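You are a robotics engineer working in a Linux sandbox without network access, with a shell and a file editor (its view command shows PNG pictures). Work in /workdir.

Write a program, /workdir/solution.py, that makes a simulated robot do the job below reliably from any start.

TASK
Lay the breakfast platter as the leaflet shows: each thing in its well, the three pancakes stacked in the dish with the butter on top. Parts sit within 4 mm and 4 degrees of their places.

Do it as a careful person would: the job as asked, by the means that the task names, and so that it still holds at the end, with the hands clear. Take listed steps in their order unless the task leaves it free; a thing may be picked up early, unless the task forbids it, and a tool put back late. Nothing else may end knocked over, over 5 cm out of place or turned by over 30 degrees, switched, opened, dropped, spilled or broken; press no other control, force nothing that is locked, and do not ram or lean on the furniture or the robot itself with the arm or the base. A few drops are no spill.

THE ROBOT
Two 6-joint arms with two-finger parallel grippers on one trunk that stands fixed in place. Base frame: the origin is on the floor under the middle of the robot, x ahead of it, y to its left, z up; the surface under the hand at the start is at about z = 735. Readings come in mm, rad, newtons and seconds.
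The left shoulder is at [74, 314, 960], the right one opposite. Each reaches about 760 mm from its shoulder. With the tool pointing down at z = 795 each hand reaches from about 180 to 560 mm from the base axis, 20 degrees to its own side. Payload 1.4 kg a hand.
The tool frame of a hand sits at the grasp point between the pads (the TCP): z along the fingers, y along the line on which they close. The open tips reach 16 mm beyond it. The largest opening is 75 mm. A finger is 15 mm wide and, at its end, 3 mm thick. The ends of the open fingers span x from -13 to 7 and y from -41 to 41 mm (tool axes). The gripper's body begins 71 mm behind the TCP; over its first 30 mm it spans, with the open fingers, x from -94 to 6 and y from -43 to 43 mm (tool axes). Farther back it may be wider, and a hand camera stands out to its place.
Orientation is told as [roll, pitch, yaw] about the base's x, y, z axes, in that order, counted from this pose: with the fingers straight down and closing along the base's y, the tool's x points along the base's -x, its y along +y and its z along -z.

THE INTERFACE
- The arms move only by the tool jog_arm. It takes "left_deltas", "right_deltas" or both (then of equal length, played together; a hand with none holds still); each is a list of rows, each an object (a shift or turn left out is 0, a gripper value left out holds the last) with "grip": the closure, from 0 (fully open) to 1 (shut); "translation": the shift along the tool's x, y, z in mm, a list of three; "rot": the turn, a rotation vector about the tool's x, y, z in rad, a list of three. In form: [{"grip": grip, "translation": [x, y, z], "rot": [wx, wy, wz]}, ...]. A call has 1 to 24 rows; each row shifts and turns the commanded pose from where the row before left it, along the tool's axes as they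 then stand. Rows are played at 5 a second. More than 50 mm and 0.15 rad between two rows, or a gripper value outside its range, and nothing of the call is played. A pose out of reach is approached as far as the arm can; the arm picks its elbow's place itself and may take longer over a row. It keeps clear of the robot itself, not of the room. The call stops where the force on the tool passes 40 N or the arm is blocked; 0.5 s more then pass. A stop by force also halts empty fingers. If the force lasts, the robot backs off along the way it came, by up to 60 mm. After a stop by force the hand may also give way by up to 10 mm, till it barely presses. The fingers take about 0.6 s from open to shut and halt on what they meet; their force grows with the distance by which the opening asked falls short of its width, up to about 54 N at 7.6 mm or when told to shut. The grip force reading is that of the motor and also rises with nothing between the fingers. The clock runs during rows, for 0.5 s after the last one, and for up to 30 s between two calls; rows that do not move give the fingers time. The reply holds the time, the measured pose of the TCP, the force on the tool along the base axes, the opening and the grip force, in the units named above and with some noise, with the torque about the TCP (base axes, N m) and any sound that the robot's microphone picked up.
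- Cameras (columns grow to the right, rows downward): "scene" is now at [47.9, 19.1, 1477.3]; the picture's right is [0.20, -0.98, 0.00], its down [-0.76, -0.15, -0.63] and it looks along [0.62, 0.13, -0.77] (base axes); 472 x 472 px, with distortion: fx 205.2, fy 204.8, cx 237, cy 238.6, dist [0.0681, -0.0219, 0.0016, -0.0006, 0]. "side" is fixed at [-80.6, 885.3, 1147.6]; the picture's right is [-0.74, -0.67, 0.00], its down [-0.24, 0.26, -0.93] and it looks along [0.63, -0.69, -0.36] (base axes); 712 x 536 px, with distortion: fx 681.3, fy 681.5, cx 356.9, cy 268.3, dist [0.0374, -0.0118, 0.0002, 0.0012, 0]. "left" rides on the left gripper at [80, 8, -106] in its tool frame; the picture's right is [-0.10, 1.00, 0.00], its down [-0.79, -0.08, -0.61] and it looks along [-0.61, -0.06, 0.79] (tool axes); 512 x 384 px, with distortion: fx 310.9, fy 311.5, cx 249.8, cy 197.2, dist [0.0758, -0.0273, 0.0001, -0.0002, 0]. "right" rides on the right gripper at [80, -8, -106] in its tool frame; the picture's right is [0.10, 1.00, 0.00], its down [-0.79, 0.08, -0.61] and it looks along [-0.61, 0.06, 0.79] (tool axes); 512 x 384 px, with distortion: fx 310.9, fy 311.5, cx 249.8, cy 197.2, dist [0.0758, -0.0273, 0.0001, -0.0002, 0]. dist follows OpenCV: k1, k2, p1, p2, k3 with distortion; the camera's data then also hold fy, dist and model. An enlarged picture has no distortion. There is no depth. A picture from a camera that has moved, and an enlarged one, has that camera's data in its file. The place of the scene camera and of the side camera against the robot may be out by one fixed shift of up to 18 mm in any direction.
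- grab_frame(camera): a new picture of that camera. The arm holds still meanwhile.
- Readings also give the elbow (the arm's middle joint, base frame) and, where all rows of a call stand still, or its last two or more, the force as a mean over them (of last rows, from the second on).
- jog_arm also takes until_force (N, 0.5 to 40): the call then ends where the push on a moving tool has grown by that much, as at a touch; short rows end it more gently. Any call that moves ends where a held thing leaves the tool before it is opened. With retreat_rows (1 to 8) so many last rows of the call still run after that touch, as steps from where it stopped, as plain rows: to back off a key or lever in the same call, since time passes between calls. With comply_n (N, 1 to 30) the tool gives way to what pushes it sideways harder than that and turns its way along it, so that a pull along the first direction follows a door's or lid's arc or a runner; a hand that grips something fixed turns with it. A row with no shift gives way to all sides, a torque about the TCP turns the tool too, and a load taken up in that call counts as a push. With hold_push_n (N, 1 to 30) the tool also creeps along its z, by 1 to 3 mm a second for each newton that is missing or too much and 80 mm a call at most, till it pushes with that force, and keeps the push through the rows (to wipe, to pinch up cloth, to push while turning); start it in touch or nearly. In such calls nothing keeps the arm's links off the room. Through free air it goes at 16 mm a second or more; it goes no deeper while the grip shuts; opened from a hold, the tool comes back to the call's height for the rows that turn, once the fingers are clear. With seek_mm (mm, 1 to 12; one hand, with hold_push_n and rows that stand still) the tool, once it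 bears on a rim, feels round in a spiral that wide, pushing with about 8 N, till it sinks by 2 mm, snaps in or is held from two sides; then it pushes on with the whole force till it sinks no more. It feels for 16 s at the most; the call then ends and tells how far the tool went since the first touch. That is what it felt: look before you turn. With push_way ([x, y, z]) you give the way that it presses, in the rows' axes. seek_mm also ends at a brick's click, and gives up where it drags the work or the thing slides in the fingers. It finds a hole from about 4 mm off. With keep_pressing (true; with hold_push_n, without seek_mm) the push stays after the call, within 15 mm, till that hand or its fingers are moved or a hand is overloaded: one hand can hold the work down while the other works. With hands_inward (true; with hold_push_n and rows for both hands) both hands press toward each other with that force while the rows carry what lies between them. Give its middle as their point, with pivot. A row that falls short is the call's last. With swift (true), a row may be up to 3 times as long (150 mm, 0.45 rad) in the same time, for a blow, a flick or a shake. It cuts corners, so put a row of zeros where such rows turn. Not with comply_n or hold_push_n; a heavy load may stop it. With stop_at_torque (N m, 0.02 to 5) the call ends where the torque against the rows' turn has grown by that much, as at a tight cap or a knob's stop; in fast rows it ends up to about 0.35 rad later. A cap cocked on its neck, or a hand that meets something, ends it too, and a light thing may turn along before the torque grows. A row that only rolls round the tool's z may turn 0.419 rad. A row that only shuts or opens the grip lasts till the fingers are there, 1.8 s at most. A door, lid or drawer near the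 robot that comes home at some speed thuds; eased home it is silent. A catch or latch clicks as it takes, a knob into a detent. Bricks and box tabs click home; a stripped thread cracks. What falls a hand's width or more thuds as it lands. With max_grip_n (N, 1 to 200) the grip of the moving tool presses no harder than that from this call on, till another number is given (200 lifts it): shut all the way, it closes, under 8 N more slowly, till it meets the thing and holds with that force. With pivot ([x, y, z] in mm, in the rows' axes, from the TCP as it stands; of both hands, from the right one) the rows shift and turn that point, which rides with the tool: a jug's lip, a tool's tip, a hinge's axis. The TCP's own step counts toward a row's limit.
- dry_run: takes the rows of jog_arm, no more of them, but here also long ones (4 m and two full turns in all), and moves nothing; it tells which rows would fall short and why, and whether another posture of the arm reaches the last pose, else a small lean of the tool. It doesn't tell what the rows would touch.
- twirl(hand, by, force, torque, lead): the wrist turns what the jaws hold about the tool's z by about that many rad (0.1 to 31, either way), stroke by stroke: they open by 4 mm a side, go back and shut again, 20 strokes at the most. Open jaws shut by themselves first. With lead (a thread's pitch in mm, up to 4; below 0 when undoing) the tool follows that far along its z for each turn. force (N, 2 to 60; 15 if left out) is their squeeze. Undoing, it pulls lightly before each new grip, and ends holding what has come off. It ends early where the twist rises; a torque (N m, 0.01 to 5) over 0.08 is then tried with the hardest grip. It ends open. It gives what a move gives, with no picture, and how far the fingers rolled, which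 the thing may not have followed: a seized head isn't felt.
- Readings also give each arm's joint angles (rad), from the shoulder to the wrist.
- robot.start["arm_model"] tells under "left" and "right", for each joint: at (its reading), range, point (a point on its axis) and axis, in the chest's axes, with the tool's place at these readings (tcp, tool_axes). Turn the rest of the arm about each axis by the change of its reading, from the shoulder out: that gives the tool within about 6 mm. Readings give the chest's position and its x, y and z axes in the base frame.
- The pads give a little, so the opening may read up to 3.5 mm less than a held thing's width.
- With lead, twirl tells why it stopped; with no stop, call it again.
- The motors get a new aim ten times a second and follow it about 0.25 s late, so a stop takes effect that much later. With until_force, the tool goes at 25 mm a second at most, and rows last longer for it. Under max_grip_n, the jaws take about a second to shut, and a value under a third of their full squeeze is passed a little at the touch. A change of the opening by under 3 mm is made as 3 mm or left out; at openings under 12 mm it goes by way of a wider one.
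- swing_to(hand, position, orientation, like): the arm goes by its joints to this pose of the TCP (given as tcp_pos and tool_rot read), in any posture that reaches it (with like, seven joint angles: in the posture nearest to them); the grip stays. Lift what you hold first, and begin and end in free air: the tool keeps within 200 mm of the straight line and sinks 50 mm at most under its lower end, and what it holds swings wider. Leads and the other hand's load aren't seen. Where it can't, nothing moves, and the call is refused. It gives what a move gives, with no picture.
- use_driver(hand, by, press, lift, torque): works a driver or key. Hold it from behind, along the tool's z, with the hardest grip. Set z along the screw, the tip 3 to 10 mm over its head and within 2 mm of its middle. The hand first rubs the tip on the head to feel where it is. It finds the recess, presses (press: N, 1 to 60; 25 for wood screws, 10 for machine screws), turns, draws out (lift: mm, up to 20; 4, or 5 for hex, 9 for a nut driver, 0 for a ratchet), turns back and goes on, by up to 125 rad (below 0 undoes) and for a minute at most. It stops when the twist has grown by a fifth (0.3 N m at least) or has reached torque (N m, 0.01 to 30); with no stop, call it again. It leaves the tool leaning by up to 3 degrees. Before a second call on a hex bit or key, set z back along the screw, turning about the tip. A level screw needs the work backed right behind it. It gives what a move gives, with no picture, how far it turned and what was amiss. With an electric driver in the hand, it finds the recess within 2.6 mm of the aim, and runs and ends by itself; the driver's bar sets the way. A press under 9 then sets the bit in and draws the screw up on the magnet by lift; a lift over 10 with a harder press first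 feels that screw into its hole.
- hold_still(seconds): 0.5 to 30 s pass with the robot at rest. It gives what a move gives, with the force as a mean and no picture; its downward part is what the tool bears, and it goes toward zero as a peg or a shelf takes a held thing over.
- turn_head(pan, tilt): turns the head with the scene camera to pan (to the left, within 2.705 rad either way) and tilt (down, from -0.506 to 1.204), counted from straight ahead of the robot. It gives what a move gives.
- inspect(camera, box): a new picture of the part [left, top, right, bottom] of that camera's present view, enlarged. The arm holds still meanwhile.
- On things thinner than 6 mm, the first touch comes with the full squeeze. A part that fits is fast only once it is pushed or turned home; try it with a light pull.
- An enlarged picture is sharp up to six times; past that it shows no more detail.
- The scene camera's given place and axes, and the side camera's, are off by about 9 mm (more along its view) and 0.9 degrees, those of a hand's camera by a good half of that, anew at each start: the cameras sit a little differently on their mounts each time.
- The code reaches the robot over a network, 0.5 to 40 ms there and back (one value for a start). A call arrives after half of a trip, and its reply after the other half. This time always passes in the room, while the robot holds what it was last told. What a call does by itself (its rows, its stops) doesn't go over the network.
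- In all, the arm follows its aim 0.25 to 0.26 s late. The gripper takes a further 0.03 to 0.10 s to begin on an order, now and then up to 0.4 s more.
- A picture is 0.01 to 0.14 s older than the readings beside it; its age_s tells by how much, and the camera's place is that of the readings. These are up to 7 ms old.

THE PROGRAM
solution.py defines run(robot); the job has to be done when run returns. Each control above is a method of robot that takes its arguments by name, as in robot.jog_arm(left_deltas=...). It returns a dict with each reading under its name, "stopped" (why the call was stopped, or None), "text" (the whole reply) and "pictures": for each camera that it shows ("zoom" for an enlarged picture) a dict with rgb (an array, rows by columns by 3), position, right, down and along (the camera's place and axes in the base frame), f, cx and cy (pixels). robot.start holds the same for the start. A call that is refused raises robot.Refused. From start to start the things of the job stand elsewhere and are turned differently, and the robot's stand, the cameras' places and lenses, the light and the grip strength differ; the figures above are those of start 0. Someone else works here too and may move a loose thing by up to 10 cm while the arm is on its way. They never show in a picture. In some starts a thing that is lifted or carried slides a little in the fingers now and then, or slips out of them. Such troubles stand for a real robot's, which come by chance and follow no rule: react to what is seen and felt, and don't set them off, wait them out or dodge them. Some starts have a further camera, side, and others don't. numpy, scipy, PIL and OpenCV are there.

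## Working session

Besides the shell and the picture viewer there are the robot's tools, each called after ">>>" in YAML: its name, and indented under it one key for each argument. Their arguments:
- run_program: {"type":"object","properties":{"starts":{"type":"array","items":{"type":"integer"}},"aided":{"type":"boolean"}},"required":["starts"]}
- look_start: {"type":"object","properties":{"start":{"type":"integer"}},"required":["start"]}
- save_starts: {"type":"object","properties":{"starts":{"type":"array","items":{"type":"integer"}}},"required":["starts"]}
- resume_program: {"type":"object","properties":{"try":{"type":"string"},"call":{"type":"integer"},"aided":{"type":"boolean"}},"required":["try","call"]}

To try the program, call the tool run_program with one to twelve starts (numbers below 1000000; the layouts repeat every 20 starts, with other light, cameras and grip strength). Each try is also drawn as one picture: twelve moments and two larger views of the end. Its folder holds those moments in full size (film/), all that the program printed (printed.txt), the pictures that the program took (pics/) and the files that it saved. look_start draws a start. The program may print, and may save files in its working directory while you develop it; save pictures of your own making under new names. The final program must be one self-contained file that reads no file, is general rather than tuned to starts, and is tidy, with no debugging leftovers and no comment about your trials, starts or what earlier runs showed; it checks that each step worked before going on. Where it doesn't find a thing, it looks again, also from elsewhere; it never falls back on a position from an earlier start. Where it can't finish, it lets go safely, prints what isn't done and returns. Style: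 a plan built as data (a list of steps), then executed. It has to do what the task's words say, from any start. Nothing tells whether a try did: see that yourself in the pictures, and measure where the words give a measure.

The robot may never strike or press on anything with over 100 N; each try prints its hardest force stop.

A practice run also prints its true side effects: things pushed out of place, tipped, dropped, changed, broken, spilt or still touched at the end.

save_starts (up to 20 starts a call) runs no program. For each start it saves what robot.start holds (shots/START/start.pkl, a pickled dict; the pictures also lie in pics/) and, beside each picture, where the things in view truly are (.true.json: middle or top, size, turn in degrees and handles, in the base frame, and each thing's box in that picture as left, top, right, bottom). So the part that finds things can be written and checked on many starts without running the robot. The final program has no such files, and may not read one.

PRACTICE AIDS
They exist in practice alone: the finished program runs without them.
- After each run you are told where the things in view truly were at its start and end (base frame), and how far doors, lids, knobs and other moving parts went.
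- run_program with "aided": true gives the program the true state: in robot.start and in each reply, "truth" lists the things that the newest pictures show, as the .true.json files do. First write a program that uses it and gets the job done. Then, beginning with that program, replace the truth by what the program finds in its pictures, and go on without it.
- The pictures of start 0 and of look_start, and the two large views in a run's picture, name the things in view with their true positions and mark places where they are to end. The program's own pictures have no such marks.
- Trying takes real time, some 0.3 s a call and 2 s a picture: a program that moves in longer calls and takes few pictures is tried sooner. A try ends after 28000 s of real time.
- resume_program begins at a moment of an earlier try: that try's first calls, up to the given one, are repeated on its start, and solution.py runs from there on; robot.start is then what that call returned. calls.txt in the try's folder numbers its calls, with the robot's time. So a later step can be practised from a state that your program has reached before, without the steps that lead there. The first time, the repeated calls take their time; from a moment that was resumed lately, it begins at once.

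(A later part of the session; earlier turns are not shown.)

```bash
cd /workdir/dev; python ends.py 066; ls ../runs/066_start208/pics | wc -l; ls ../runs/066_start208/pics | grep png | tail -70 | tr '\n' ' '; cat src/k_plan.py; grep -n "napkin" src/*.py
```

```text
348
525_right.png 530_left.png 535_left.png 546_zoom.png 547_zoom.png 548_zoom.png 549_zoom.png 550_zoom.png 551_zoom.png 554_left.png 557_left.png 570_left.png 572_left.png 585_left.png 587_left.png 589_left.png 592_left.png 607_left.png 609_left.png 616_left.png 618_left.png 620_left.png 622_left.png 632_left.png 635_left.png 646_left.png 648_left.png 650_left.png 653_right.png 656_right.png 663_right.png 673_right.png 677_left.png 681_left.png 690_left.png 692_left.png 715_left.png 718_left.png 721_left.png 724_left.png 734_left.png 736_left.png 756_left.png 771_left.png 782_left.png 785_left.png 790_right.png 795_right.png 801_right.png 810_right.png 814_left.png 817_left.png 829_zoom.png 830_zoom.png 831_zoom.png 832_zoom.png 833_zoom.png 834_zoom.png 837_left.png 841_left.png 849_left.png 851_left.png 857_left.png 860_left.png 862_zoom.png 863_zoom.png 864_zoom.png 865_zoom.png 866_zoom.png 867_zoom.png 

# ---------------------------------------------------------------- the plan

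@dataclass(eq=False)
class Step:
    """Put a thing of this kind over the middle of a well or slot."""
    kind: str
    well: str
    height: float = 0.          # of its bottom above the well's floor
    sinks: float = 0.           # how far it goes into a close fit
    let_go: float = 0.          # how far above its place it is let go; below zero, it is pressed home
    attitude: np.ndarray = field(default_factory=lambda: np.eye(3))
    thing: Thing = None
    leeway: float = 2.4         # mm and degrees; it grows with each try
    tries: int = 0              # how many are left
    dead_ends: int = 0          # how often in a row no move was found

    @property
    def seat(self):
        """The thing's place in the platter's frame."""
        x, y = {**ROUND_WELLS, **SLOTS}[self.well][:2]
        return pose(self.attitude, (x, y, self.height - WELL_DEPTH - (SHAPES[self.kind].vertices @ self.attitude[2]).min()))


PLAN = [
    Step('dish', 'dish', sinks=WELL_DEPTH, let_go=-.5),
    Step('pancake', 'dish', 6),
    Step('pancake', 'dish', 30),
    Step('pancake', 'dish', 54),
    Step('butter', 'dish', 77.7),
    Step('egg cup', 'egg cup', sinks=WELL_DEPTH, let_go=-.5),
    Step('cruet', 'cruet', sinks=WELL_DEPTH, let_go=-.5),
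    Step('pot', 'pot', sinks=WELL_DEPTH, let_go=-.5),
    Step('egg', 'egg cup', 28.2, let_go=-1.5),
    Step('lid', 'pot', 33.8, sinks=6, let_go=-.5),
    Step('cup', 'cup', sinks=WELL_DEPTH, let_go=-.5, attitude=rot_z(-np.pi / 2)),
    Step('napkin', 'napkin', sinks=WELL_DEPTH, attitude=rot_y(np.pi / 2)),
    Step('spoon', 'spoon', sinks=WELL_DEPTH, let_go=1),
    Step('fork', 'fork', sinks=WELL_DEPTH, let_go=1),
]
src/c_parts.py:22:    'napkin': [(0, 0, 'red'), (15.45, 0, 'red'), (15.45, 55.4, 'band'), (16.3, 55.7, 'band'), (16.3, 74.3, 'band'),
src/c_parts.py:27:CREASES = {'dish': (4, 6, 7), 'pancake': (1, 6), 'egg cup': (8, 9), 'cup': (4, 6), 'pot': (3, 4, 5), 'napkin': (3, 4),
src/c_parts.py:65:    'napkin': ('red', spun([rot_y(np.pi / 2)], 24, np.pi), spun([rot_y(1.35)], 36) + FLAT),
src/e_platter.py:8:SLOTS = {'napkin': (-20, 146, 67, 14), 'fork': (-28, 93, 78, 11.5), 'spoon': (-28, -88, 78, 11.5)}  # x, y, half sizes
src/g_world.py:64:    if kind == 'napkin':
src/h_hand.py:115:    'napkin': (12, 1, [Spot(32, 16, 8.5, x, yaw=yaw, cost=abs(x) / 45, pitches=STEEP) for yaw in (0, 180) for x in (0, -28, 28)],
src/i_planner.py:97:                     'napkin': LYING, 'cruet': FLAT + LYING, 'pot': FLAT + LYING, 'egg cup': FLAT + LYING,
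src/k_plan.py:38:    Step('napkin', 'napkin', sinks=WELL_DEPTH, attitude=rot_y(np.pi / 2)),
src/l_job.py:309:        if step.kind in ('napkin', 'pancake'):
```

View /workdir/pics/ends066.png

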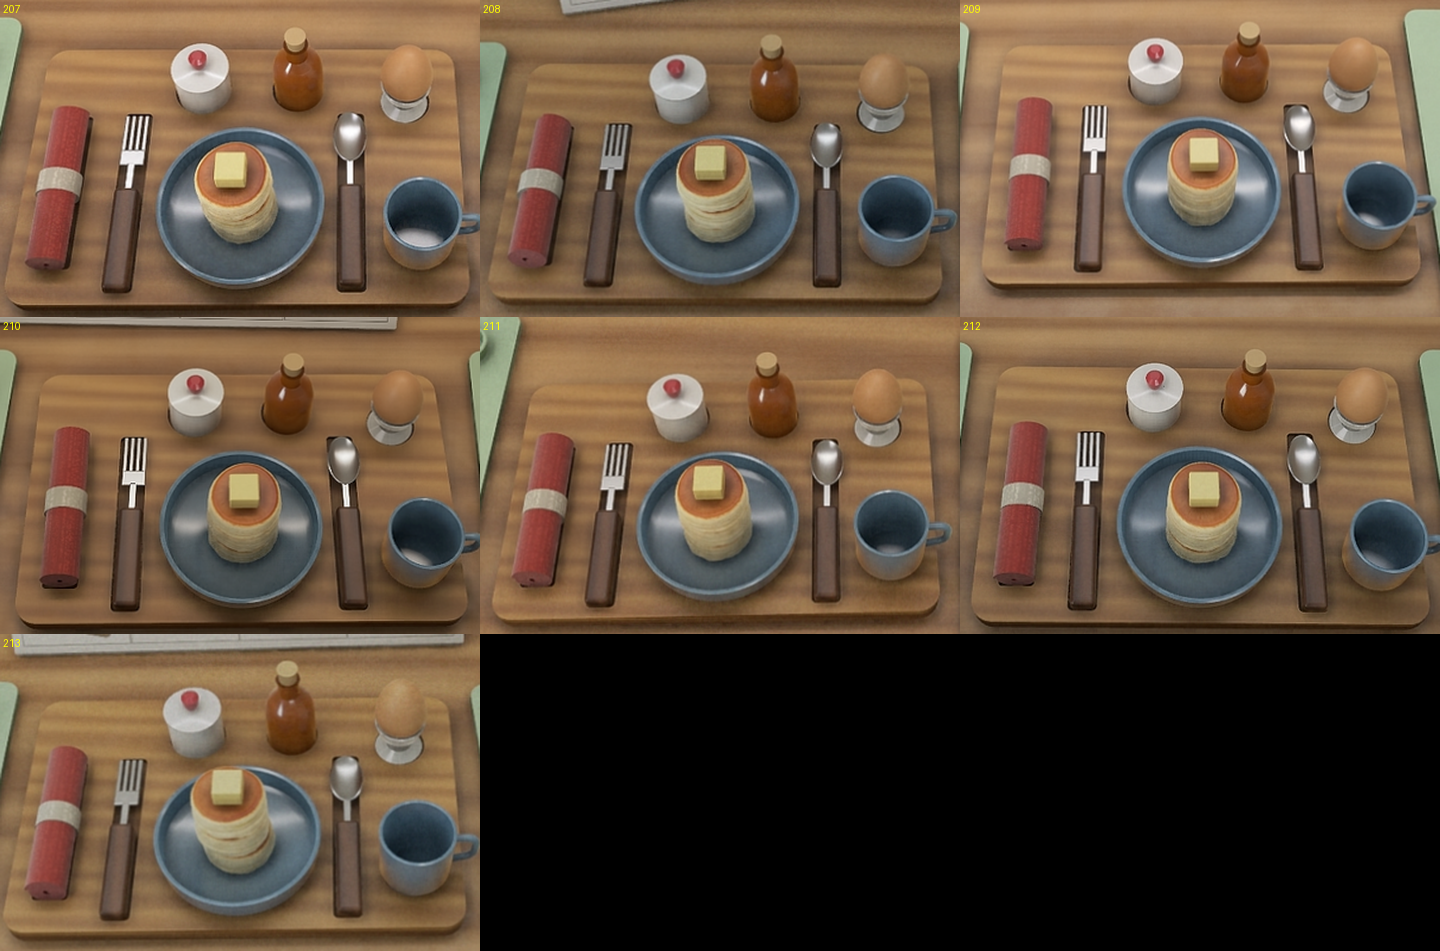

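```bash
cd /workdir/dev; cat > mont.py <<'E'
import sys,cv2,numpy as np,glob
d=f'/workdir/runs/{sys.argv[1]}/pics/'; ims=[]
for n in sys.argv[3:]:
    f=glob.glob(d+n+'_*.png')[0]; im=cv2.resize(cv2.imread(f),(512,384)); cv2.putText(im,f.split('/')[-1],(4,16),0,.5,(0,255,255),1); ims.append(im)
while len(ims)%3: ims.append(ims[0]*0)
cv2.imwrite('/workdir/pics/'+sys.argv[2],np.vstack([np.hstack(ims[i:i+3]) for i in range(0,len(ims),3)]))
E
python mont.py 066_start208 m208.png 607 616 622 635 646 648 650 736 837 841 857 860; sed -n 55,200p src/g_world.py
```

```text
def on_edge(kind, T):
    """Which of its narrow sides a fork or spoon lies on, as 1 or -1; 0 if it lies flat, and for other kinds."""
    return int(np.sign(T[2, 1])) if kind in RIVALS and abs(T[2, 1]) > .6 else 0


def usual_way_up(kind, T):
    """Of the poses that look the same, the one that is most like the thing's pose on the platter."""
    if kind == 'napkin':
        turns = [flip @ rot_z(a) for flip in (np.eye(3), rot_x(np.pi)) for a in around(360)]
        return T @ pose(max(turns, key=lambda R: (T[0, :3] @ R[:, 2]) - T[2, :3] @ R[:, 0]))
    return T @ pose(rot_x(np.pi)) if kind in BOXES + ('pancake',) and T[2, 2] < 0 and not on_edge(kind, T) else T


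def edge_directions(tone, noise):
    """The direction of the tone's slope in each pixel as a vector at twice its angle, of length up to 1 on a clear edge."""
    aa = ab = bb = 0
    for channel, weight in enumerate(CONTRAST):
        a, b = np.gradient(tone[..., channel] * weight)
        aa, ab, bb = aa + a * a, ab + a * b, bb + b * b
    return np.dstack([aa - bb, 2 * ab]) / (aa + bb + noise)[..., None]


def roundness(view, centres, radius):
    """How much of the outline of a ball at each of these centres shows in the picture."""
    scale = float(1 / np.median(view.mm_per_pixel(centres))) if len(centres) else 1.
    doubled = edge_directions(view.tone, .0008 / scale ** 2)
    doubled = cv2.GaussianBlur(doubled * (cv2.dilate(view.taken, disc(4)) == 0)[..., None], (0, 0), 2 * scale)
    way = unit(centres - view.pose[:3, 3])
    first = unit(np.cross(way, (0, 1, 0)))
    a = around(24)[:, None]
    uv = view.project(centres[:, None] + radius * (np.cos(a) * first[:, None] + np.sin(a) * np.cross(way, first)[:, None]))
    out = unit(uv - uv.mean(1, keepdims=True))
    weights = np.stack([out[..., 1] ** 2 - out[..., 0] ** 2, 2 * out[..., 0] * out[..., 1]], -1)
    parts = [(sample(doubled, uv[i:i + 30000]) * weights[i:i + 30000]).sum(-1).mean(1) for i in range(0, len(uv), 30000)]
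    return np.maximum(np.concatenate(parts + [[]]), 0)


@dataclass(eq=False)
class Thing:
    kind: str
    pose: np.ndarray = None     # None while it is lost
    seat: np.ndarray = None     # its place in the platter's frame
    views: list = field(default_factory=list)       # pictures of it where it now lies
    hidden: bool = False        # whether it is only presumed to lie under another thing
    lost_at: np.ndarray = None  # where it went missing, until a hand's camera has seen it again
    mirages: list = field(default_factory=list)     # where the head's camera has seemed to show it since it was last held

    @property
    def shape(self):
        return SHAPES[self.kind]

    def lose(self):
        self.lost_at = self.pose[:3, 3] if self.lost_at is None else self.lost_at
        self.pose, self.views, self.hidden = None, [], False

    def lost_near(self, points, distance):
        return self.lost_at is not None and np.linalg.norm(points[..., :2] - self.lost_at[:2], axis=-1) < distance

    def triangles(self):
        return apply(self.pose, self.shape.vertices)[self.shape.faces]

    def points(self):
        return apply(self.pose, np.vstack([self.shape.points, self.shape.vertices]))


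class World:
    """Everything seen so far, in a frame in which the platter is level."""

    def __init__(self, platter):
        self.platter, self.boards, self.fixtures, self.things = platter, [], [], []
        self.slab = Thing('slab', pose(p=SLAB_CENTRE))
        self.failures = []                                              # hands and tool poses at which a move went wrong
        self.wood = {}                                                  # the wood's tone in each camera
        self.leaflet = np.zeros(GRID.shape[:2], np.float32)             # heights
        self.clutter = np.zeros(GRID.shape[:2], bool)                   # where something unknown may stand
        self.level()

    def level(self):
        """Rebuild the height map of the table, the boards and the platter."""
        ground = np.full(GRID.shape[:2], TABLE, np.float32)
        for board in self.boards:
            ground[beyond_rectangle(grid_in(board), BOARD_HALF, 15) < 0] = BOARD_TOP
        local = grid_in(self.platter)
        ground[beyond_rectangle(local, PLATTER_HALF, 20) < 0] = PLATTER_TOP
        for x, y, r in ROUND_WELLS.values():
            ground[np.linalg.norm(local - (x, y), axis=-1) < r] = PLATTER_TOP - WELL_DEPTH
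        for x, y, a, b in SLOTS.values():
            ground[(np.abs(local - (x, y)) < (a, b)).all(-1)] = PLATTER_TOP - WELL_DEPTH
        for fixture in self.fixtures:
            raise_to(ground, fixture.points())
        self.ground, self.sunken = ground, (beyond_rectangle(local, PLATTER_HALF, 20) < -3).reshape(-1)
        front = np.mean([board[0, 3] - BOARD_HALF[0] for board in self.boards] or [self.platter[0, 3] - 170])
        self.on_table = (GRID[..., 0] > max(front, 190)).reshape(-1)

    def others(self, thing=None):
        return [other for other in self.things if other is not thing and other.pose is not None]

    def upon(self, thing):
        """The things that lie on a thing."""
        if thing.pose is None:
            return []
        bottom = thing.points()[:, 2].min()
        return [other for other in self.others(thing) if other.points()[:, 2].min() > bottom + 3
                and np.linalg.norm((other.pose - thing.pose)[:2, 3]) < min(.7 * thing.shape.radius, 30)]

    def beneath_others(self, thing):
        """The poses that a thing would have right under each of the things that lie on it, the lowest first."""
        above = sorted(self.upon(thing), key=lambda other: other.pose[2, 3])
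        return [shifted(thing.pose, (other.pose - thing.pose)[:3, 3] * (1, 1, 0)) for other in above]

    def miss(self, thing):
        """A thing that does not show where it was is lost; but a pancake may be hidden under the next one."""
        if any(thing.kind == other.kind for other in self.upon(thing)):
            thing.pose, thing.views, thing.hidden = self.beneath_others(thing)[0], [], True
        else:
            thing.lose()

    def least_grade(self, thing, fit):
        """How good a fit from near by has to be to be believed. Wood cannot pass for an egg where it hides the egg cup."""
        in_its_cup = thing.kind == 'egg' and self.near_seat(thing, fit.pose) and fit.colour > .45
        doubtful = thing.kind in WOOD_LIKE or self.clutter.reshape(-1)[cells(fit.pose[:3, 3])]
        return CLEAR if doubtful and not in_its_cup else FOUND

    def heights(self, *without):
        heights = self.ground.copy()
        for other in self.others():
            if other not in without:
                raise_to(heights, other.points())
        return cv2.morphologyEx(heights, cv2.MORPH_CLOSE, np.ones((2, 2), np.uint8))

    def hiding(self, eye, centre, radius, without=None):
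        """The triangles of whatever may stand between an eye and a ball."""
        way = unit(centre - eye)
        near = [other for other in self.others(without)
                if np.linalg.norm(np.cross(other.pose[:3, 3] - eye, way)) < radius + other.shape.radius]
        return [other.triangles() for other in near + [self.slab]]

    def tones(self, view, uv=None):
        return (view.tone if uv is None else sample(view.tone, uv)) - self.wood[view.camera]

    def find_boards(self, view):
        tone, covered, _ = plan_view(view, self.tones(view), BOARD_TOP, GRID_CENTRE, GRID_HALF, CELL)
        evidence = (likeness(tone, 'green') - likeness(tone, 'wood')) * covered
        self.boards = []
```

View /workdir/pics/m208.png

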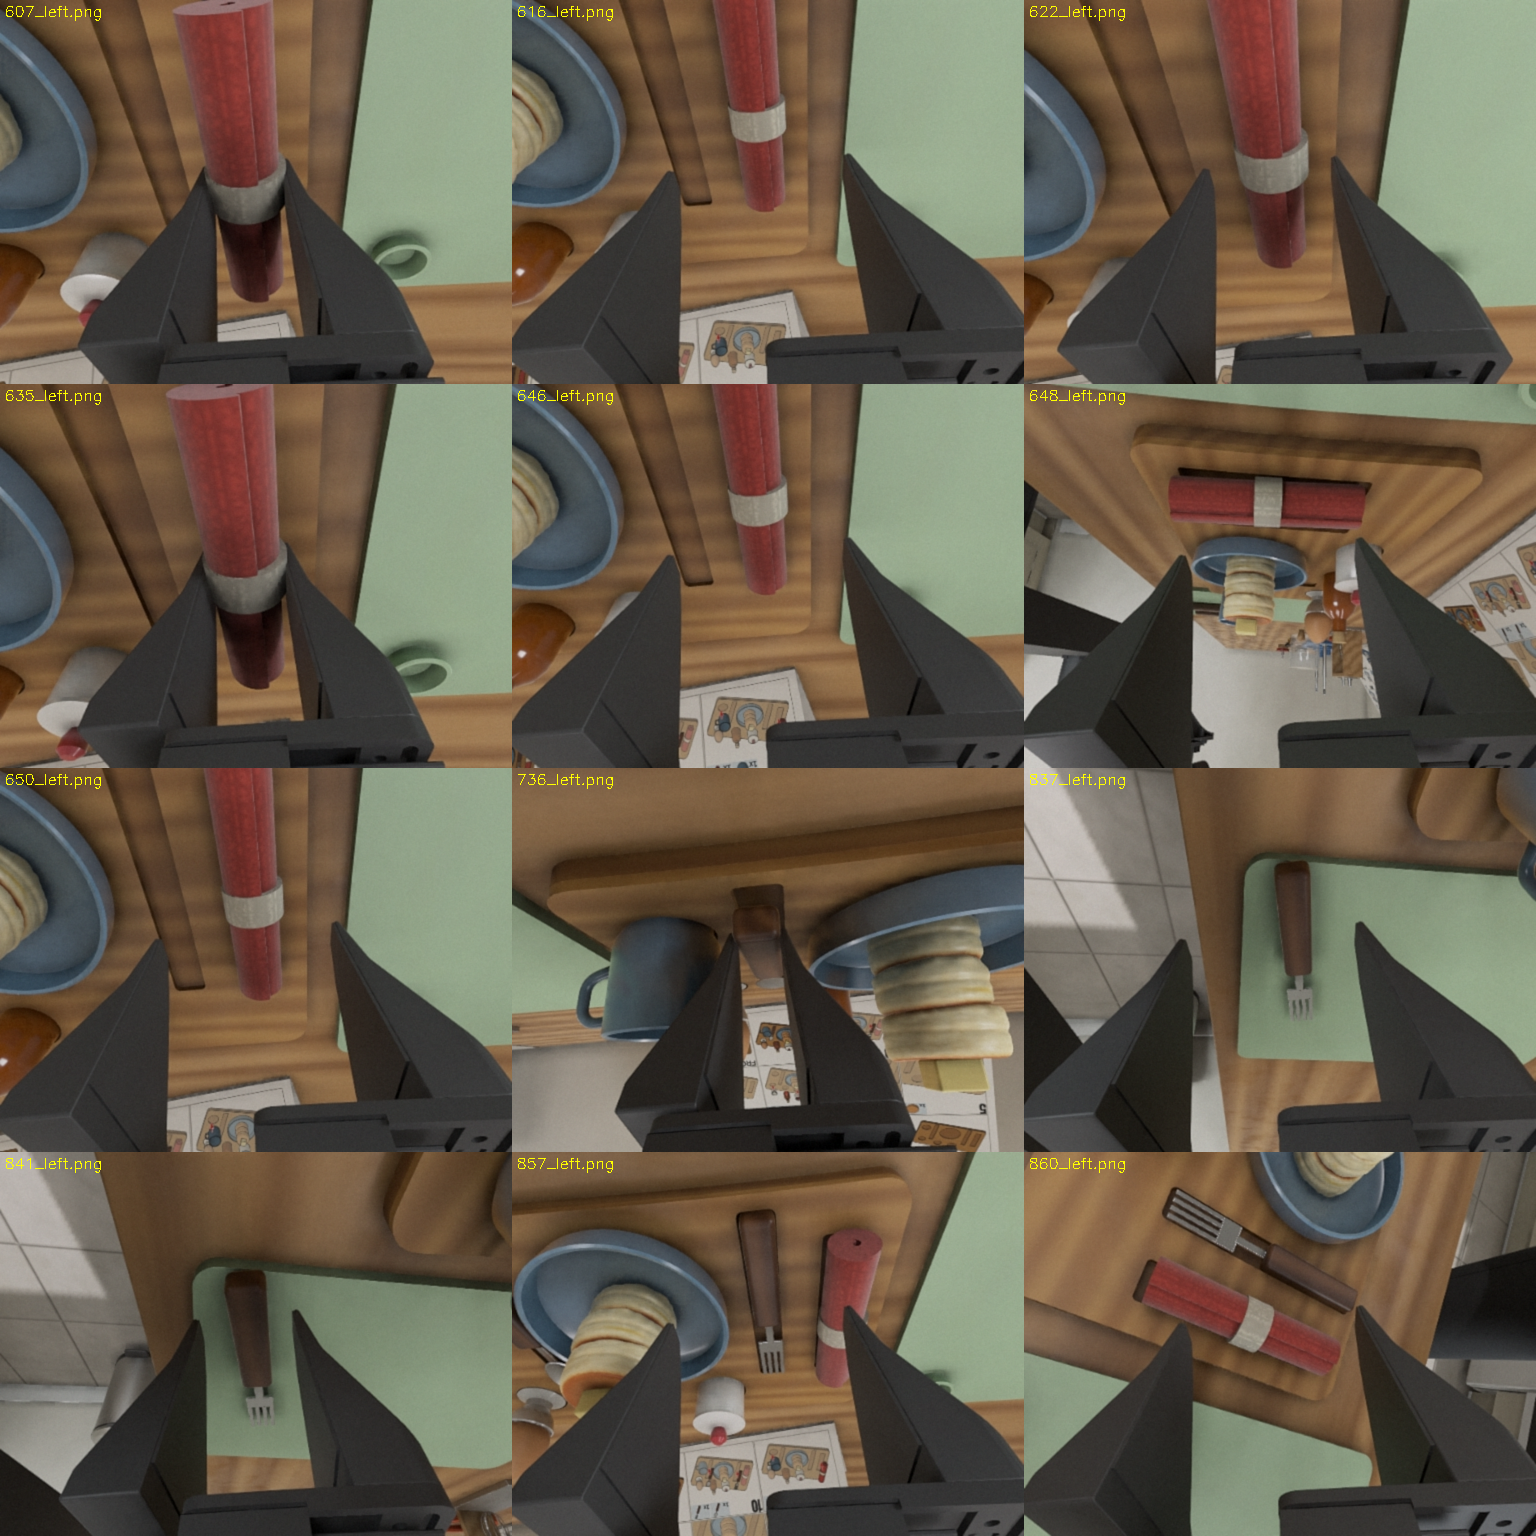

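```bash
cd /workdir/dev; sed -n 1,54p src/g_world.py; sed -n 232,470p src/g_world.py
```

```text
# ---------------------------------------------------------------- the table and what lies on it

CELL = 2.
GRID_CENTRE, GRID_HALF = np.array([480., 0.]), np.array([420., 860.])
GRID = np.dstack(np.meshgrid(*(c + np.arange(-h, h + 1, CELL) for c, h in zip(GRID_CENTRE, GRID_HALF)), indexing='ij'))
RING_ON_BOARD = (117, -80, 7)
SLAB_CENTRE = np.array([0., 0., 835.])
ON_SLOT_RIM = [pose(rot_x(side * 15 * DEG), (0, side * 1.3, 2.2)) for side in (-1, 1)]     # a handle with one edge on the rim
SURE, LIKELY, CLEAR, FOUND = .88, .75, .68, .5      # grades of a fit
WOOD_LIKE = ('egg', 'cruet')                        # kinds for which wood and its shadows can pass


def cells(points):
    """Flat indices into a height map."""
    ij = np.clip(((points[..., :2] - GRID[0, 0]) / CELL + .5).astype(np.int32), 0, np.array(GRID.shape[:2], np.int32) - 1)
    return ij[..., 0] * GRID.shape[1] + ij[..., 1]


def disc(radius):
    n = int(round(radius / CELL))
    return (np.hypot(*np.mgrid[-n:n + 1, -n:n + 1]) <= n + .3).astype(np.uint8)


def grid_in(T):
    return (GRID - T[:2, 3]) @ rot_z(heading(T))[:2, :2]


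def beyond_rectangle(points, half, corner):
    """How far points lie outside a rectangle with round corners; negative inside."""
    over = np.abs(points) - half + corner
    return np.linalg.norm(np.maximum(over, 0), axis=-1) + np.minimum(over.max(-1), 0) - corner


def raise_to(heights, points):
    np.maximum.at(heights.reshape(-1), cells(points), points[:, 2])


def likeness(tone, colour):
    """How well tones, taken against the wood's, agree with a colour: 0 to 1."""
    mean, spread = np.array(COLOURS[colour], np.float32)
    return 1 / (1 + (((tone - mean) / spread) ** 2).sum(-1) / 6) ** 3


def wood_tone(view, platter):
    uv = view.project(apply(platter, np.insert(np.mgrid[-100:101:8., -165:166:8.].reshape(2, -1).T, 2, 0, axis=1)))
    tone = sample(view.tone, uv)
    return np.median(tone[view.contains(uv) & wooden(tone)], 0)


def hold_level(T, goal):
    """Equations that let T slide and spin, but keep the height and the lean of a goal."""
    weights = np.array([.1, .1, 2, 2 / DEG, 2 / DEG, .2 / DEG])
    return np.diag(weights), weights * twist_between(T, goal, T[:3, 3])
        self.leaflet = np.where(within, TABLE + np.minimum(8 + 1.5 * local[..., 0], 270), 0).astype(np.float32)

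    def find_clutter(self, view):
        """Mark sharp outlines that belong to nothing known."""
        tone, covered, _ = plan_view(view, self.tones(view), TABLE, GRID_CENTRE, GRID_HALF, CELL)
        steep = np.linalg.norm(np.stack(np.gradient(tone, axis=(0, 1)), -1) * CONTRAST[:, None], axis=-2)
        odd = ((steep * (.6, 1)).max(-1) > .07) | (likeness(tone, 'wood') < .03) | ~covered
        known = (self.ground > TABLE).astype(np.uint8)
        for thing in self.others():
            known.reshape(-1)[cells(view.on_plane(view.project(thing.points()), TABLE))] = 1
        odd &= (cv2.dilate(known, disc(18)) == 0) & (GRID[..., 0] > 260) & (np.abs(grid_in(self.platter)[..., 1]) > 340)
        odd &= cv2.erode(self.on_table.reshape(odd.shape).astype(np.uint8), disc(20)) > 0
        self.clutter = cv2.morphologyEx(odd.astype(np.uint8), cv2.MORPH_CLOSE, disc(16)) > 0

    # -- measuring things

    def resting(self, thing):
        """A prior that makes a thing touch what is under it, and lie flat where that is flat."""
        heights = self.heights(thing, *self.upon(thing))
        floor, bumps = cv2.erode(heights, disc(4)).reshape(-1), cv2.dilate(heights, disc(2)).reshape(-1)

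        def prior(T):
            points = apply(T, thing.shape.points[:1500])
            under = cells(points)
            gap = np.clip(0, (points[:, 2] - bumps[under]).min(), (points[:, 2] - floor[under]).min())
            firm = 1 / (1.2 + (points[:, 2] - floor[under]).min() - (points[:, 2] - bumps[under]).min())
            up = T[2, :3]
            faces = np.vstack([np.eye(3), -np.eye(3)]) if thing.kind in BOXES else np.array([UP, -UP, unit(up * (1, 1, 0))])
            lean = np.cross(T[:3, :3] @ faces[(faces @ up).argmax()], UP)
            flat = bumps[under].max() - floor[under].min() < 1 and np.linalg.norm(lean) < .35
            stiff = 0 if thing.kind == 'egg' else 1 / DEG if flat else .2 / DEG if thing.kind in RIVALS else .04 / DEG
            return np.diag([0, 0, firm, stiff, stiff, 0]), np.r_[0, 0, -gap * firm, stiff * lean]
        return prior

    def near_seat(self, thing, T):
        return thing.seat is not None and np.linalg.norm((self.platter @ thing.seat - T)[:3, 3]) < 15

    def mark_wells(self, view):
        """Keep the rims of the wells and slots from being taken for the outlines of things."""
        view.taken = np.zeros(view.rgb.shape[:2], np.uint8)
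        for rim in RIMS:
            rim = apply(self.platter, rim)
            uv = view.project(rim)
            width = int(2 + 1.2 / view.mm_per_pixel(rim).mean())
            for a, b in zip(uv, np.roll(uv, 1, 0)):
                if view.contains(np.array([a, b]), -60).all():
                    cv2.line(view.taken, *(tuple(int(round(x)) for x in end) for end in (a, b)), 1, width)

    def fit(self, thing, T, views, reaches, prior, shape=None, fussy=1.):
        """Fit a thing's outline, and grade it by outline and colours; `fussy` tells how much the colours count."""
        shape = shape or SHAPES['spoon on edge' if thing.kind == 'spoon' and on_edge(thing.kind, T) else thing.kind]
        hiding = {view: view.blockers + self.hiding(view.pose[:3, 3], T[:3, 3], shape.radius, thing) for view in views}

        def edges_of(T, view, reach):
            points, along, keys, share = outline(shape.rough if shape.rough and reach > 2 else shape, T, view, hiding[view])
            shown = (points[:, 2] > PLATTER_TOP) | ~self.sunken[cells(points)]
            if len(points):
                shown &= keys.any(1) | (sample(view.taken, view.project(points)) == 0)
            return points[shown], along[shown], keys[shown], share
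        fit = fit_edges(T, views, edges_of, reaches, prior)
        points, colours = apply(fit.pose, shape.points[:400]), shape.colours[shape.point_face[:400]]
        grades = []
        for view, match in zip(views, fit.match):
            seen = view.sees(points, hiding[view] + [apply(fit.pose, shape.vertices)[shape.faces]])
            tone = self.tones(view, view.project(points))
            likes = [likeness(tone[seen & (colours == c)], c) for c in set(colours)]
            weights = [min(len(like), 4 if c == 'steel' else 12) for c, like in zip(set(colours), likes)]
            colour = sum(w * like.mean() for w, like in zip(weights, likes) if w) / max(sum(weights), 1)
            fit.colour += colour / len(views)
            grades.append(match * min(1., colour / fussy / (.45 if view.camera == 'scene' else .22)))
        fit.grade = float(np.dot(grades, fit.sight) / max(sum(fit.sight), .3))
        return fit

    def unexplained(self, view, thing):
        """The pixels that may show a thing: the free part of the working area, and the tops that it may lie on."""
        small = np.dstack(np.meshgrid(*(np.arange(0, n, 4.) for n in view.size)))
        spots = view.on_plane(small, PLATTER_TOP + 5)
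        local = np.abs(apply(inverse(self.platter), spots) - (60, 0, 0))
        inside = (local[..., 0] < 270) & (local[..., 1] < 600) & (self.leaflet.reshape(-1)[cells(spots)] < TABLE + 60)
        inside[inside] = view.sees(spots[inside], view.blockers + [self.slab.triangles()])
        free = np.ones(view.rgb.shape[:2], np.uint8)
        for other in sorted(self.others(thing), key=lambda other: other.pose[2, 3]):
            corners = apply(other.pose, other.shape.vertices)
            uv = view.project(corners).astype(np.int32)
            if view.contains(uv).any():
                cv2.fillConvexPoly(free, cv2.convexHull(uv), 0)
                if thing.kind in BEARS.get(other.kind, ()):
                    cv2.fillConvexPoly(free, cv2.convexHull(uv[corners[:, 2] > corners[:, 2].max() - 1.5]), 1)
        return free * cv2.resize(inside.astype(np.uint8), tuple(view.size), interpolation=cv2.INTER_NEAREST)

    def candidates(self, thing, view, near=None, count=7):
        """Spots on the table, or on what stands there, where the picture suggests this thing."""
        tone, colour, half = self.tones(view), LOOKS[thing.kind][0], min(thing.shape.height / 2, 20)
        like = likeness(tone, colour)
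        if colour != 'shell':
            like /= like + likeness(tone, 'wood') + likeness(tone, 'green') + .1
        like *= self.unexplained(view, thing)
        score, covered, points = plan_view(view, like, BOARD_TOP + half, GRID_CENTRE, GRID_HALF, 2 * CELL)
        blur = {'dish': 28, 'lid': 4, 'butter': 6, 'fork': 8, 'spoon': 8}.get(thing.kind, 11)
        score = cv2.GaussianBlur(score * covered, (0, 0), blur / (2 * CELL))
        if near is not None:
            score *= np.linalg.norm(points[..., :2] - near[:2], axis=-1) < 160
        if thing.kind == 'egg':
            score[score < .12] = 0
            score[score > 0] = score[score > 0] ** .5 * roundness(view, points[score > 0], 23)
        peaks = np.flatnonzero((score == cv2.dilate(score, disc(8))) & (score > .2 * score.max()) & (score > .02))
        spots = points.reshape(-1, 1, 3)[peaks[np.argsort(-score.reshape(-1)[peaks])[:count]]]
        rays = spots + np.linspace(90, 0, 46)[:, None] * (view.pose[:3, 3] - spots) / (view.pose[2, 3] - spots[..., 2:])
        landed = rays[..., 2] < np.maximum(self.floor(thing)[cells(rays)], BOARD_TOP) + half + 1
        return list(rays[np.arange(len(rays)), landed.argmax(1)])

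    def floor(self, thing):
        """The heights of what is broad enough to bear a thing."""
        return cv2.erode(self.heights(thing, *self.upon(thing)), disc(6)).reshape(-1)

    def guesses(self, thing, view, spot, attitudes, count=3):
        """The poses near a spot at which the thing's colours and outline roughly agree with the picture."""
        shape, eye, floor = thing.shape, view.pose[:3, 3], self.floor(thing)
        frame = aligning(UP, unit(spot - eye))
        play, distance = int(6 + shape.radius / 4) * 2, np.linalg.norm(spot - eye)
        n = int(shape.radius * 1.6 + play)
        patch = spot + np.insert(np.mgrid[-n:n + 1, -n:n + 1].transpose(1, 2, 0), 2, 0, axis=-1) @ frame.T
        tone = self.tones(view, view.project(patch))
        doubled = cv2.GaussianBlur(edge_directions(tone, .002), (0, 0), 1.5).reshape(-1, 2)
        names = sorted(set(shape.colours))
        likes = np.array([cv2.GaussianBlur(likeness(tone, c), (0, 0), 1).ravel() for c in names])
        steps = np.mgrid[-play:play + 1:2, -play:play + 1:2].reshape(2, -1).T
        own, colours = shape.points[:260], shape.colours[shape.point_face[:260]]

        def to_patch(points):
            d = (points - eye) @ frame
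            return d[:, :2] / d[:, 2:] * distance

        def indices(points):
            ij = np.clip(np.round(to_patch(points)).astype(int) + n + steps[:, None], 0, 2 * n)
            return ij[..., 0] * (2 * n + 1) + ij[..., 1]

        def settle(T, through):
            """T slid along a camera ray until it rests."""
            for _ in range(2):
                points = apply(T, own)
                T = shifted(T, -through / through[2] * (points[:, 2] - floor[cells(points)]).min())
            return T

        found = []
        for R in attitudes:
            key = own[(colours == LOOKS[thing.kind][0]) & (shape.normals[shape.point_face[:260]] @ R.T @ frame[:, 2] < 0)]
            T = settle(pose(R, spot - R @ (key.mean(0) if len(key) else np.zeros(3))), frame[:, 2])
            seen = view.sees(apply(T, own), [apply(T, shape.vertices)[shape.faces]])
            points, along = outline(shape, T, view, count=70)[:2]
            if seen.sum() < 10 or len(points) < 10:
                continue
            angle = 2 * np.arctan2(*(to_patch(points + along) - to_patch(points)).T[::-1])
            edge = -(doubled[indices(points)] * np.c_[np.cos(angle), np.sin(angle)]).sum(-1).mean(1)
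            score = 2 * edge + likes[np.searchsorted(names, colours[seen]), indices(apply(T, own[seen]))].mean(1)
            step = frame[:, :2] @ steps[score.argmax()] * np.linalg.norm(T[:3, 3] - eye) / distance
            found.append((score.max(), settle(shifted(T, step), frame[:, 2])))
        return [T for _, T in sorted(found, key=lambda pair: -pair[0])[:count]]

    def possible(self, thing, fit, view):
        """Whether a fit can be believed: enough in sight, not within the leaflet, nor where the head was misled before."""
        T = fit.pose
        points = apply(T, thing.shape.points[:200])
        under = cells(points)
        in_leaflet = (self.leaflet.reshape(-1)[under] > points[:, 2] + 10) & (self.ground.reshape(-1)[under] == TABLE)
        mirage = view.camera == 'scene' and any(np.linalg.norm(place - T[:3, 3]) < 11 for place in thing.mirages)
        return fit.sight[0] > .45 and in_leaflet.mean() < .3 and not mirage

    def is_rival(self, thing, fit, view):
        """Whether what was taken for the fork is rather the spoon, or the other way round."""
        if thing.kind not in RIVALS:
            return False
        eye, rival = view.pose[:3, 3], RIVALS[thing.kind]
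        way = unit(apply(fit.pose, HANDLE_MIDDLE) - eye)
        if any(np.linalg.norm(np.cross(apply(other.pose, HANDLE_MIDDLE) - eye, way)) < 11
               for other in self.others() if other.kind == rival):
            return True
        return any(self.fit(thing, T, [view], (3, 2, 1.5, 1), self.resting(thing), SHAPES[rival]).match[0] > fit.match[0]
                   for T in (fit.pose, pose(rot_z(heading(fit.pose)), fit.pose[:3, 3])))

    def search(self, thing, view, near=None):
        """The best fit of a lost thing anywhere in a picture, or near a point; None if there is none."""
        best, merit, prior, reaches = None, -np.inf, self.resting(thing), (4, 3, 2, 1.5, 1)
        spots = [(spot, 0) for spot in self.candidates(thing, view, near)]
        if near is not None:
            spots.append((near, 0))
        elif thing.seat is not None and view.camera == 'scene':
            seat = (self.platter @ thing.seat)[:3, 3]
            spots.append((seat, .1 if thing.lost_near(seat, 40) else .35))
        for attitudes, handicap in zip(LOOKS[thing.kind][1:], (0, .2)):
            for spot, doubt in spots:
                for T in self.guesses(thing, view, spot, attitudes):
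                    fit = self.fit(thing, T, [view], reaches, prior)
                    worth = fit.merit * min(fit.sight[0] / .7, 1) - handicap - doubt
                    if worth > merit and self.possible(thing, fit, view) and not self.is_rival(thing, fit, view):
                        best, merit = fit, worth
                if best and best.grade > SURE:
                    break
            if best and best.grade > LIKELY:
                break
        return best

    def locate(self, thing, view):
        """The best fit where a thing is thought to be; failing that, leaning there; failing that, nearby."""
        T, prior, reaches = thing.pose, self.resting(thing), (6, 4, 3, 2, 1.5, 1)
        fit = best_of(self.fit(thing, start, [view], reaches, prior, fussy=.4) for start in [T] + self.beneath_others(thing))
        if self.near_seat(thing, T):
            fit = best_of([fit, self.fit_seated(thing, T, [view])])
        if fit.grade < LIKELY:
            foot = T[:3, 3] - thing.shape.height / 2 * UP
            leaning = [twisted(T, np.r_[2 * UP, turn_of(R)], foot) for R in tilts((9, 6))]
            fit = best_of([fit] + [self.fit(thing, T, [view], reaches, prior, fussy=.4) for T in leaning])
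        other = self.search(thing, view, T[:3, 3]) if fit.grade < LIKELY else None
        if other is None or other.grade < CLEAR:
            return fit
        return other if other.merit > fit.merit + min(.1 + np.linalg.norm((other.pose - T)[:3, 3]) / 200, .3) else fit

    def fit_seated(self, thing, T, views, off=np.eye(4)):
        """The best fit of a thing that has the height and the lean of its place, or of a pose that is off by so much."""
        seat, stiff = self.platter @ thing.seat @ off, 0 if thing.kind == 'egg' else 5 / DEG

        def prior(T):
            lean = np.cross(T[:3, :3] @ seat[2, :3], UP)
            return np.diag([0, 0, 2, stiff, stiff, 0]), np.r_[0, 0, 2 * (seat - T)[2, 3], stiff * lean]
        upright = aligning(T[:3, :3] @ seat[2, :3], UP) @ T[:3, :3]
        starts = (pose(upright, seat[:3, 3]), pose(upright if stiff else T[:3, :3], np.r_[T[:2, 3], seat[2, 3]]))
        return best_of(self.fit(thing, start, views, (3, 2, 1.5, 1, 1), prior, fussy=.4) for start in starts)

    def refine(self, thing, T, views):
        """The best fit to several pictures among the poses that look much like T."""
        fit = partial(self.fit, thing, views=views, prior=self.resting(thing), fussy=1. if thing.pose is None else .4)
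        if thing.kind == 'cup':
            body = fit(T, reaches=(5, 3, 2, 1.5), shape=SHAPES['bare cup']).pose
            known = (T if thing.pose is None else thing.pose)[:3, :3]
            starts = [self.turned_to_handle(thing, pose(aligning(known[:, 2], body[:3, 2]) @ known, body[:3, 3]), views)]
        else:
            turns = [rot_x(np.pi)] if on_edge(thing.kind, T) else LOOKALIKES.get(thing.kind, [])
            rough = [fit(T @ pose(R), reaches=(5, 3, 2)) for R in FLAT + turns]
            starts = [start.pose for start in sorted(rough, key=lambda fit: -fit.merit)[:3]]
```

```bash
cd /workdir/dev; sed -n 1,60p src/d_vision.py; cat ../runs/066_start208/pics/648_left.json; sed -n 8,35p src/c_parts.py; grep -n "def fit_platter" -A22 src/e_platter.py; grep -n "def search_platter" -A6 src/e_platter.py
```

```text
# ---------------------------------------------------------------- pictures and outline fitting

TONE_AXES = np.array([[.3, .55, .15], [.7, -1.3, .6], [.5, .5, -1]], np.float32).T     # lightness, pinkness, yellowness
CONTRAST = np.array([1, 2, 1.8], np.float32)                                           # their weights in an edge
LIGHTER, STEELIER = np.array([(1, 0, 0), (.6, 1.4, -1.4)], np.float32)                 # two ways in which a tone can change


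def sample(image, uv):
    flat = uv.astype(np.float32).reshape(len(uv), -1, 2)
    values = cv2.remap(image, flat[..., 0], flat[..., 1], cv2.INTER_LINEAR, borderMode=cv2.BORDER_REPLICATE)
    return values.reshape(uv.shape[:-1] + image.shape[2:])


class View:
    """A picture with its lens. `told` is the camera's pose as read, `pose` the best estimate of it."""

    def __init__(self, picture, camera):
        self.camera, self.rgb = camera, picture['rgb']
        self.focal = np.array([picture['f'], picture.get('fy', picture['f'])], float)
        self.centre = np.array([picture['cx'], picture['cy']], float)
        self.lens = np.array(picture['dist'], float) if picture.get('dist') is not None else None
        self.size = np.array(self.rgb.shape[1::-1])
        u, _, vt = np.linalg.svd(np.stack([picture['right'], picture['down'], picture['along']], 1))
        self.told = self.pose = pose(u @ vt, picture['position'])
        self.slack = 1.         # how far the whole view may be off
        self.blockers = []      # triangles that hide what lies behind them
        self.taken = None       # pixels whose edges belong to something else
        self.tone = np.log(cv2.GaussianBlur(self.rgb.astype(np.float32), (0, 0), .7) + 10) @ TONE_AXES

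    def project(self, points):
        d = (points - self.pose[:3, 3]) @ self.pose[:3, :3]
        x = np.clip(d[..., :2] / np.maximum(d[..., 2:], 1e-3), -3, 3)
        if self.lens is not None:
            k1, k2, p1, p2 = self.lens[:4]
            a, b = x[..., 0], x[..., 1]
            r2 = np.minimum(a * a + b * b, 2.5)
            g = 1 + k1 * r2 + k2 * r2 * r2
            x = np.stack([a * g + 2 * p1 * a * b + p2 * (r2 + 2 * a * a), b * g + p1 * (r2 + 2 * b * b) + 2 * p2 * a * b], -1)
        return x * self.focal + self.centre

    def rays(self, uv):
        x = (np.asarray(uv, float) - self.centre) / self.focal
        if self.lens is not None:
            x = cv2.undistortPoints(x.reshape(-1, 1, 2), np.eye(3), self.lens).reshape(x.shape)
        return np.concatenate([x, np.ones(x.shape[:-1] + (1,))], -1) @ self.pose[:3, :3].T

    def on_plane(self, uv, z):
        d = self.rays(uv)
        return self.pose[:3, 3] + d * (z - self.pose[2, 3]) / np.minimum(d[..., 2:], -1e-3)

    def mm_per_pixel(self, points):
        return np.maximum((points - self.pose[:3, 3]) @ self.pose[:3, 2], 20) / self.focal[0]

    def contains(self, uv, margin=3):
        return ((uv > margin) & (uv < self.size - 1 - margin)).all(-1)

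    def sees(self, points, triangles=(), skin=1.):
        """Which points lie in the picture with no triangle in front of them."""
        seen = self.contains(self.project(points))
{"position": [449.0, 422.4, 882.4], "right": [0.9987, 0.009, -0.0496], "down": [0.0501, -0.2729, 0.9607], "along": [-0.0049, -0.962, -0.2729], "f": 310.9, "cx": 249.8, "cy": 197.2, "fy": 311.5, "dist": [0.0758, -0.0273, 0.0001, -0.0002, 0], "model": "radial", "age_s": 0.075}    'egg cup': [(0, 0, 'white'), (20, 0, 'white'), (20, 4.4, 'white'), (10.6, 10, 'white'), (10, 15.6, 'white'),
                (17.1, 25, 'white'), (21.1, 36.8, 'white'), (20, 38, 'white'), (17.8, 38, 'white'), (14, 26.5, 'white'),
                (0, 22, '')],
    'egg': [(21 * np.sin(a) * (1 + .21 * np.cos(a) - .03 * np.cos(a) ** 3), 27.1 * (1 - np.cos(a)), 'shell')
            for a in np.linspace(0, np.pi, 19)],
    'cup': [(0, 0, 'blue'), (23.8, 0, 'blue'), (24, 4, 'blue'), (27.8, 9.9, 'blue'), (29.5, 57.8, 'blue'),
            (28.4, 58.8, 'blue'), (26.9, 57.8, 'blue'), (25, 9, 'blue'), (0, 9, '')],
    'cruet': [(0, 0, 'amber'), (20, 0, 'amber'), (20.9, 1, 'amber'), (20.8, 43.7, 'amber'), (17.9, 53, 'amber'),
              (13.7, 57.7, 'amber'), (8.7, 62.1, 'amber'), (8.8, 75.8, 'amber'), (9.9, 78, 'amber'), (7.1, 78, 'cork'),
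              (8.6, 90, 'cork'), (0, 90, '')],
    'pot': [(0, 0, 'white'), (22, 0, 'white'), (23, 1.4, 'white'), (22.9, 39.9, 'white'), (19.4, 39.7, 'white'),
            (19.5, 29.8, 'jam'), (0, 29.8, '')],
    'lid': [(0, 0, 'white'), (17.7, 0, 'white'), (18, 6, 'white'), (24, 6, 'white'), (24.1, 8.8, 'white'), (5.4, 13.5, 'red'),
            (6.9, 19.6, 'red'), (7.4, 24.3, 'red'), (4.2, 27, 'red'), (0, 27, '')],
    'napkin': [(0, 0, 'red'), (15.45, 0, 'red'), (15.45, 55.4, 'band'), (16.3, 55.7, 'band'), (16.3, 74.3, 'band'),
               (15.45, 74.6, 'red'), (15.45, 130, 'red'), (0, 130, '')],
    'ring': [(0, 0, 'green'), (15, 0, 'green'), (18, 14, 'green'), (15.5, 14, 'green'), (13, 3, 'green'), (0, 3, '')],
}
# The rows of each profile that show as lines.
CREASES = {'dish': (4, 6, 7), 'pancake': (1, 6), 'egg cup': (8, 9), 'cup': (4, 6), 'pot': (3, 4, 5), 'napkin': (3, 4),
           'cruet': (9,), 'ring': (3,)}
CUP_HANDLE = tube([(29, 48.7), (38, 48.8), (44.1, 46.1), (45.9, 39.1), (45, 29.2), (41.7, 23.9), (35.9, 22), (28, 19.9)],
                  2.9, 'blue')
HANDLE = bar(-75.5, 8, 19.2, 0, 15.8, 'handle', 3.3), bar(8, 32, 5.6, 6.4, 9.4, 'steel')        # of the fork and the spoon
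HANDLE_MIDDLE = np.array([-34., 0, 0])
BOWL = (53.1, 0, 10.4), (23.1, 14.1, 4.8)
FORK_ROOT = bar(32.2, 44.2, 19.4, 6.4, 9.4, 'steel')
TINES = [bar(44.2, 76, 2.8, 6.4, 9.4, 'steel', y=y) for y in (-8.3, -2.75, 2.75, 8.3)]
72:def fit_platter(view, T, reaches, hiding=(), prior=None):
73-    def edges_of(T, view, _):
74-        points, darker = apply(T, PLATTER_EDGES[0]), PLATTER_EDGES[1] @ T[:3, :3].T
75-        seen = view.sees(points, hiding)
76-        for side in (-2.5, 2.5):
77-            seen &= wooden(sample(view.tone, view.project(points + side * darker)))
78-        return points[seen], np.cross(T[:3, 2], darker[seen]), np.tile(LIGHTER, (seen.sum(), 1)), seen.mean()
79-    return fit_edges(T, [view], edges_of, reaches, prior)
80-
81-
82-def mosaic(tiles):
83-    """One large view from enlarged pictures that were all taken from the same place."""
84-    first = tiles[0]
85-    R = aligning(first.told[:3, 2], unit(sum(tile.rays(tile.size / 2) for tile in tiles))) @ first.told[:3, :3]
86-    corners = np.vstack([tile.rays(np.array([(0, 0), (1, 0), (0, 1), (1, 1)]) * tile.size) for tile in tiles]) @ R
87-    focal = min(tile.focal[0] for tile in tiles)
88-    corners = corners[:, :2] / corners[:, 2:] * focal
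89-    low, size = corners.min(0), np.ptp(corners, axis=0).astype(int)
90-
91-    def strip(rows):
92-        points = first.told[:3, 3] + np.dstack(np.meshgrid(np.arange(size[0]) + low[0], rows + low[1], [focal])) @ R.T
93-        total, weight = 0, 1e-6
94-        for tile in tiles:
52:def search_platter(view, guess, spread, twist):
53-    """The level pose, within `spread` mm and `twist` rad of the guess, at which the platter's edges show best."""
54-    step, size = 2., 230
55-    tone, covered, _ = plan_view(view, view.tone, guess[2, 3], guess[:2, 3], (size + spread,) * 2, step)
56-    usable = cv2.erode((wooden(tone) & covered).astype(np.uint8), np.ones((3, 3)))
57-    slope = np.stack(np.gradient(tone[..., 0]), -1) * usable[..., None]
58-    steep = np.linalg.norm(slope, axis=-1, keepdims=True)
```

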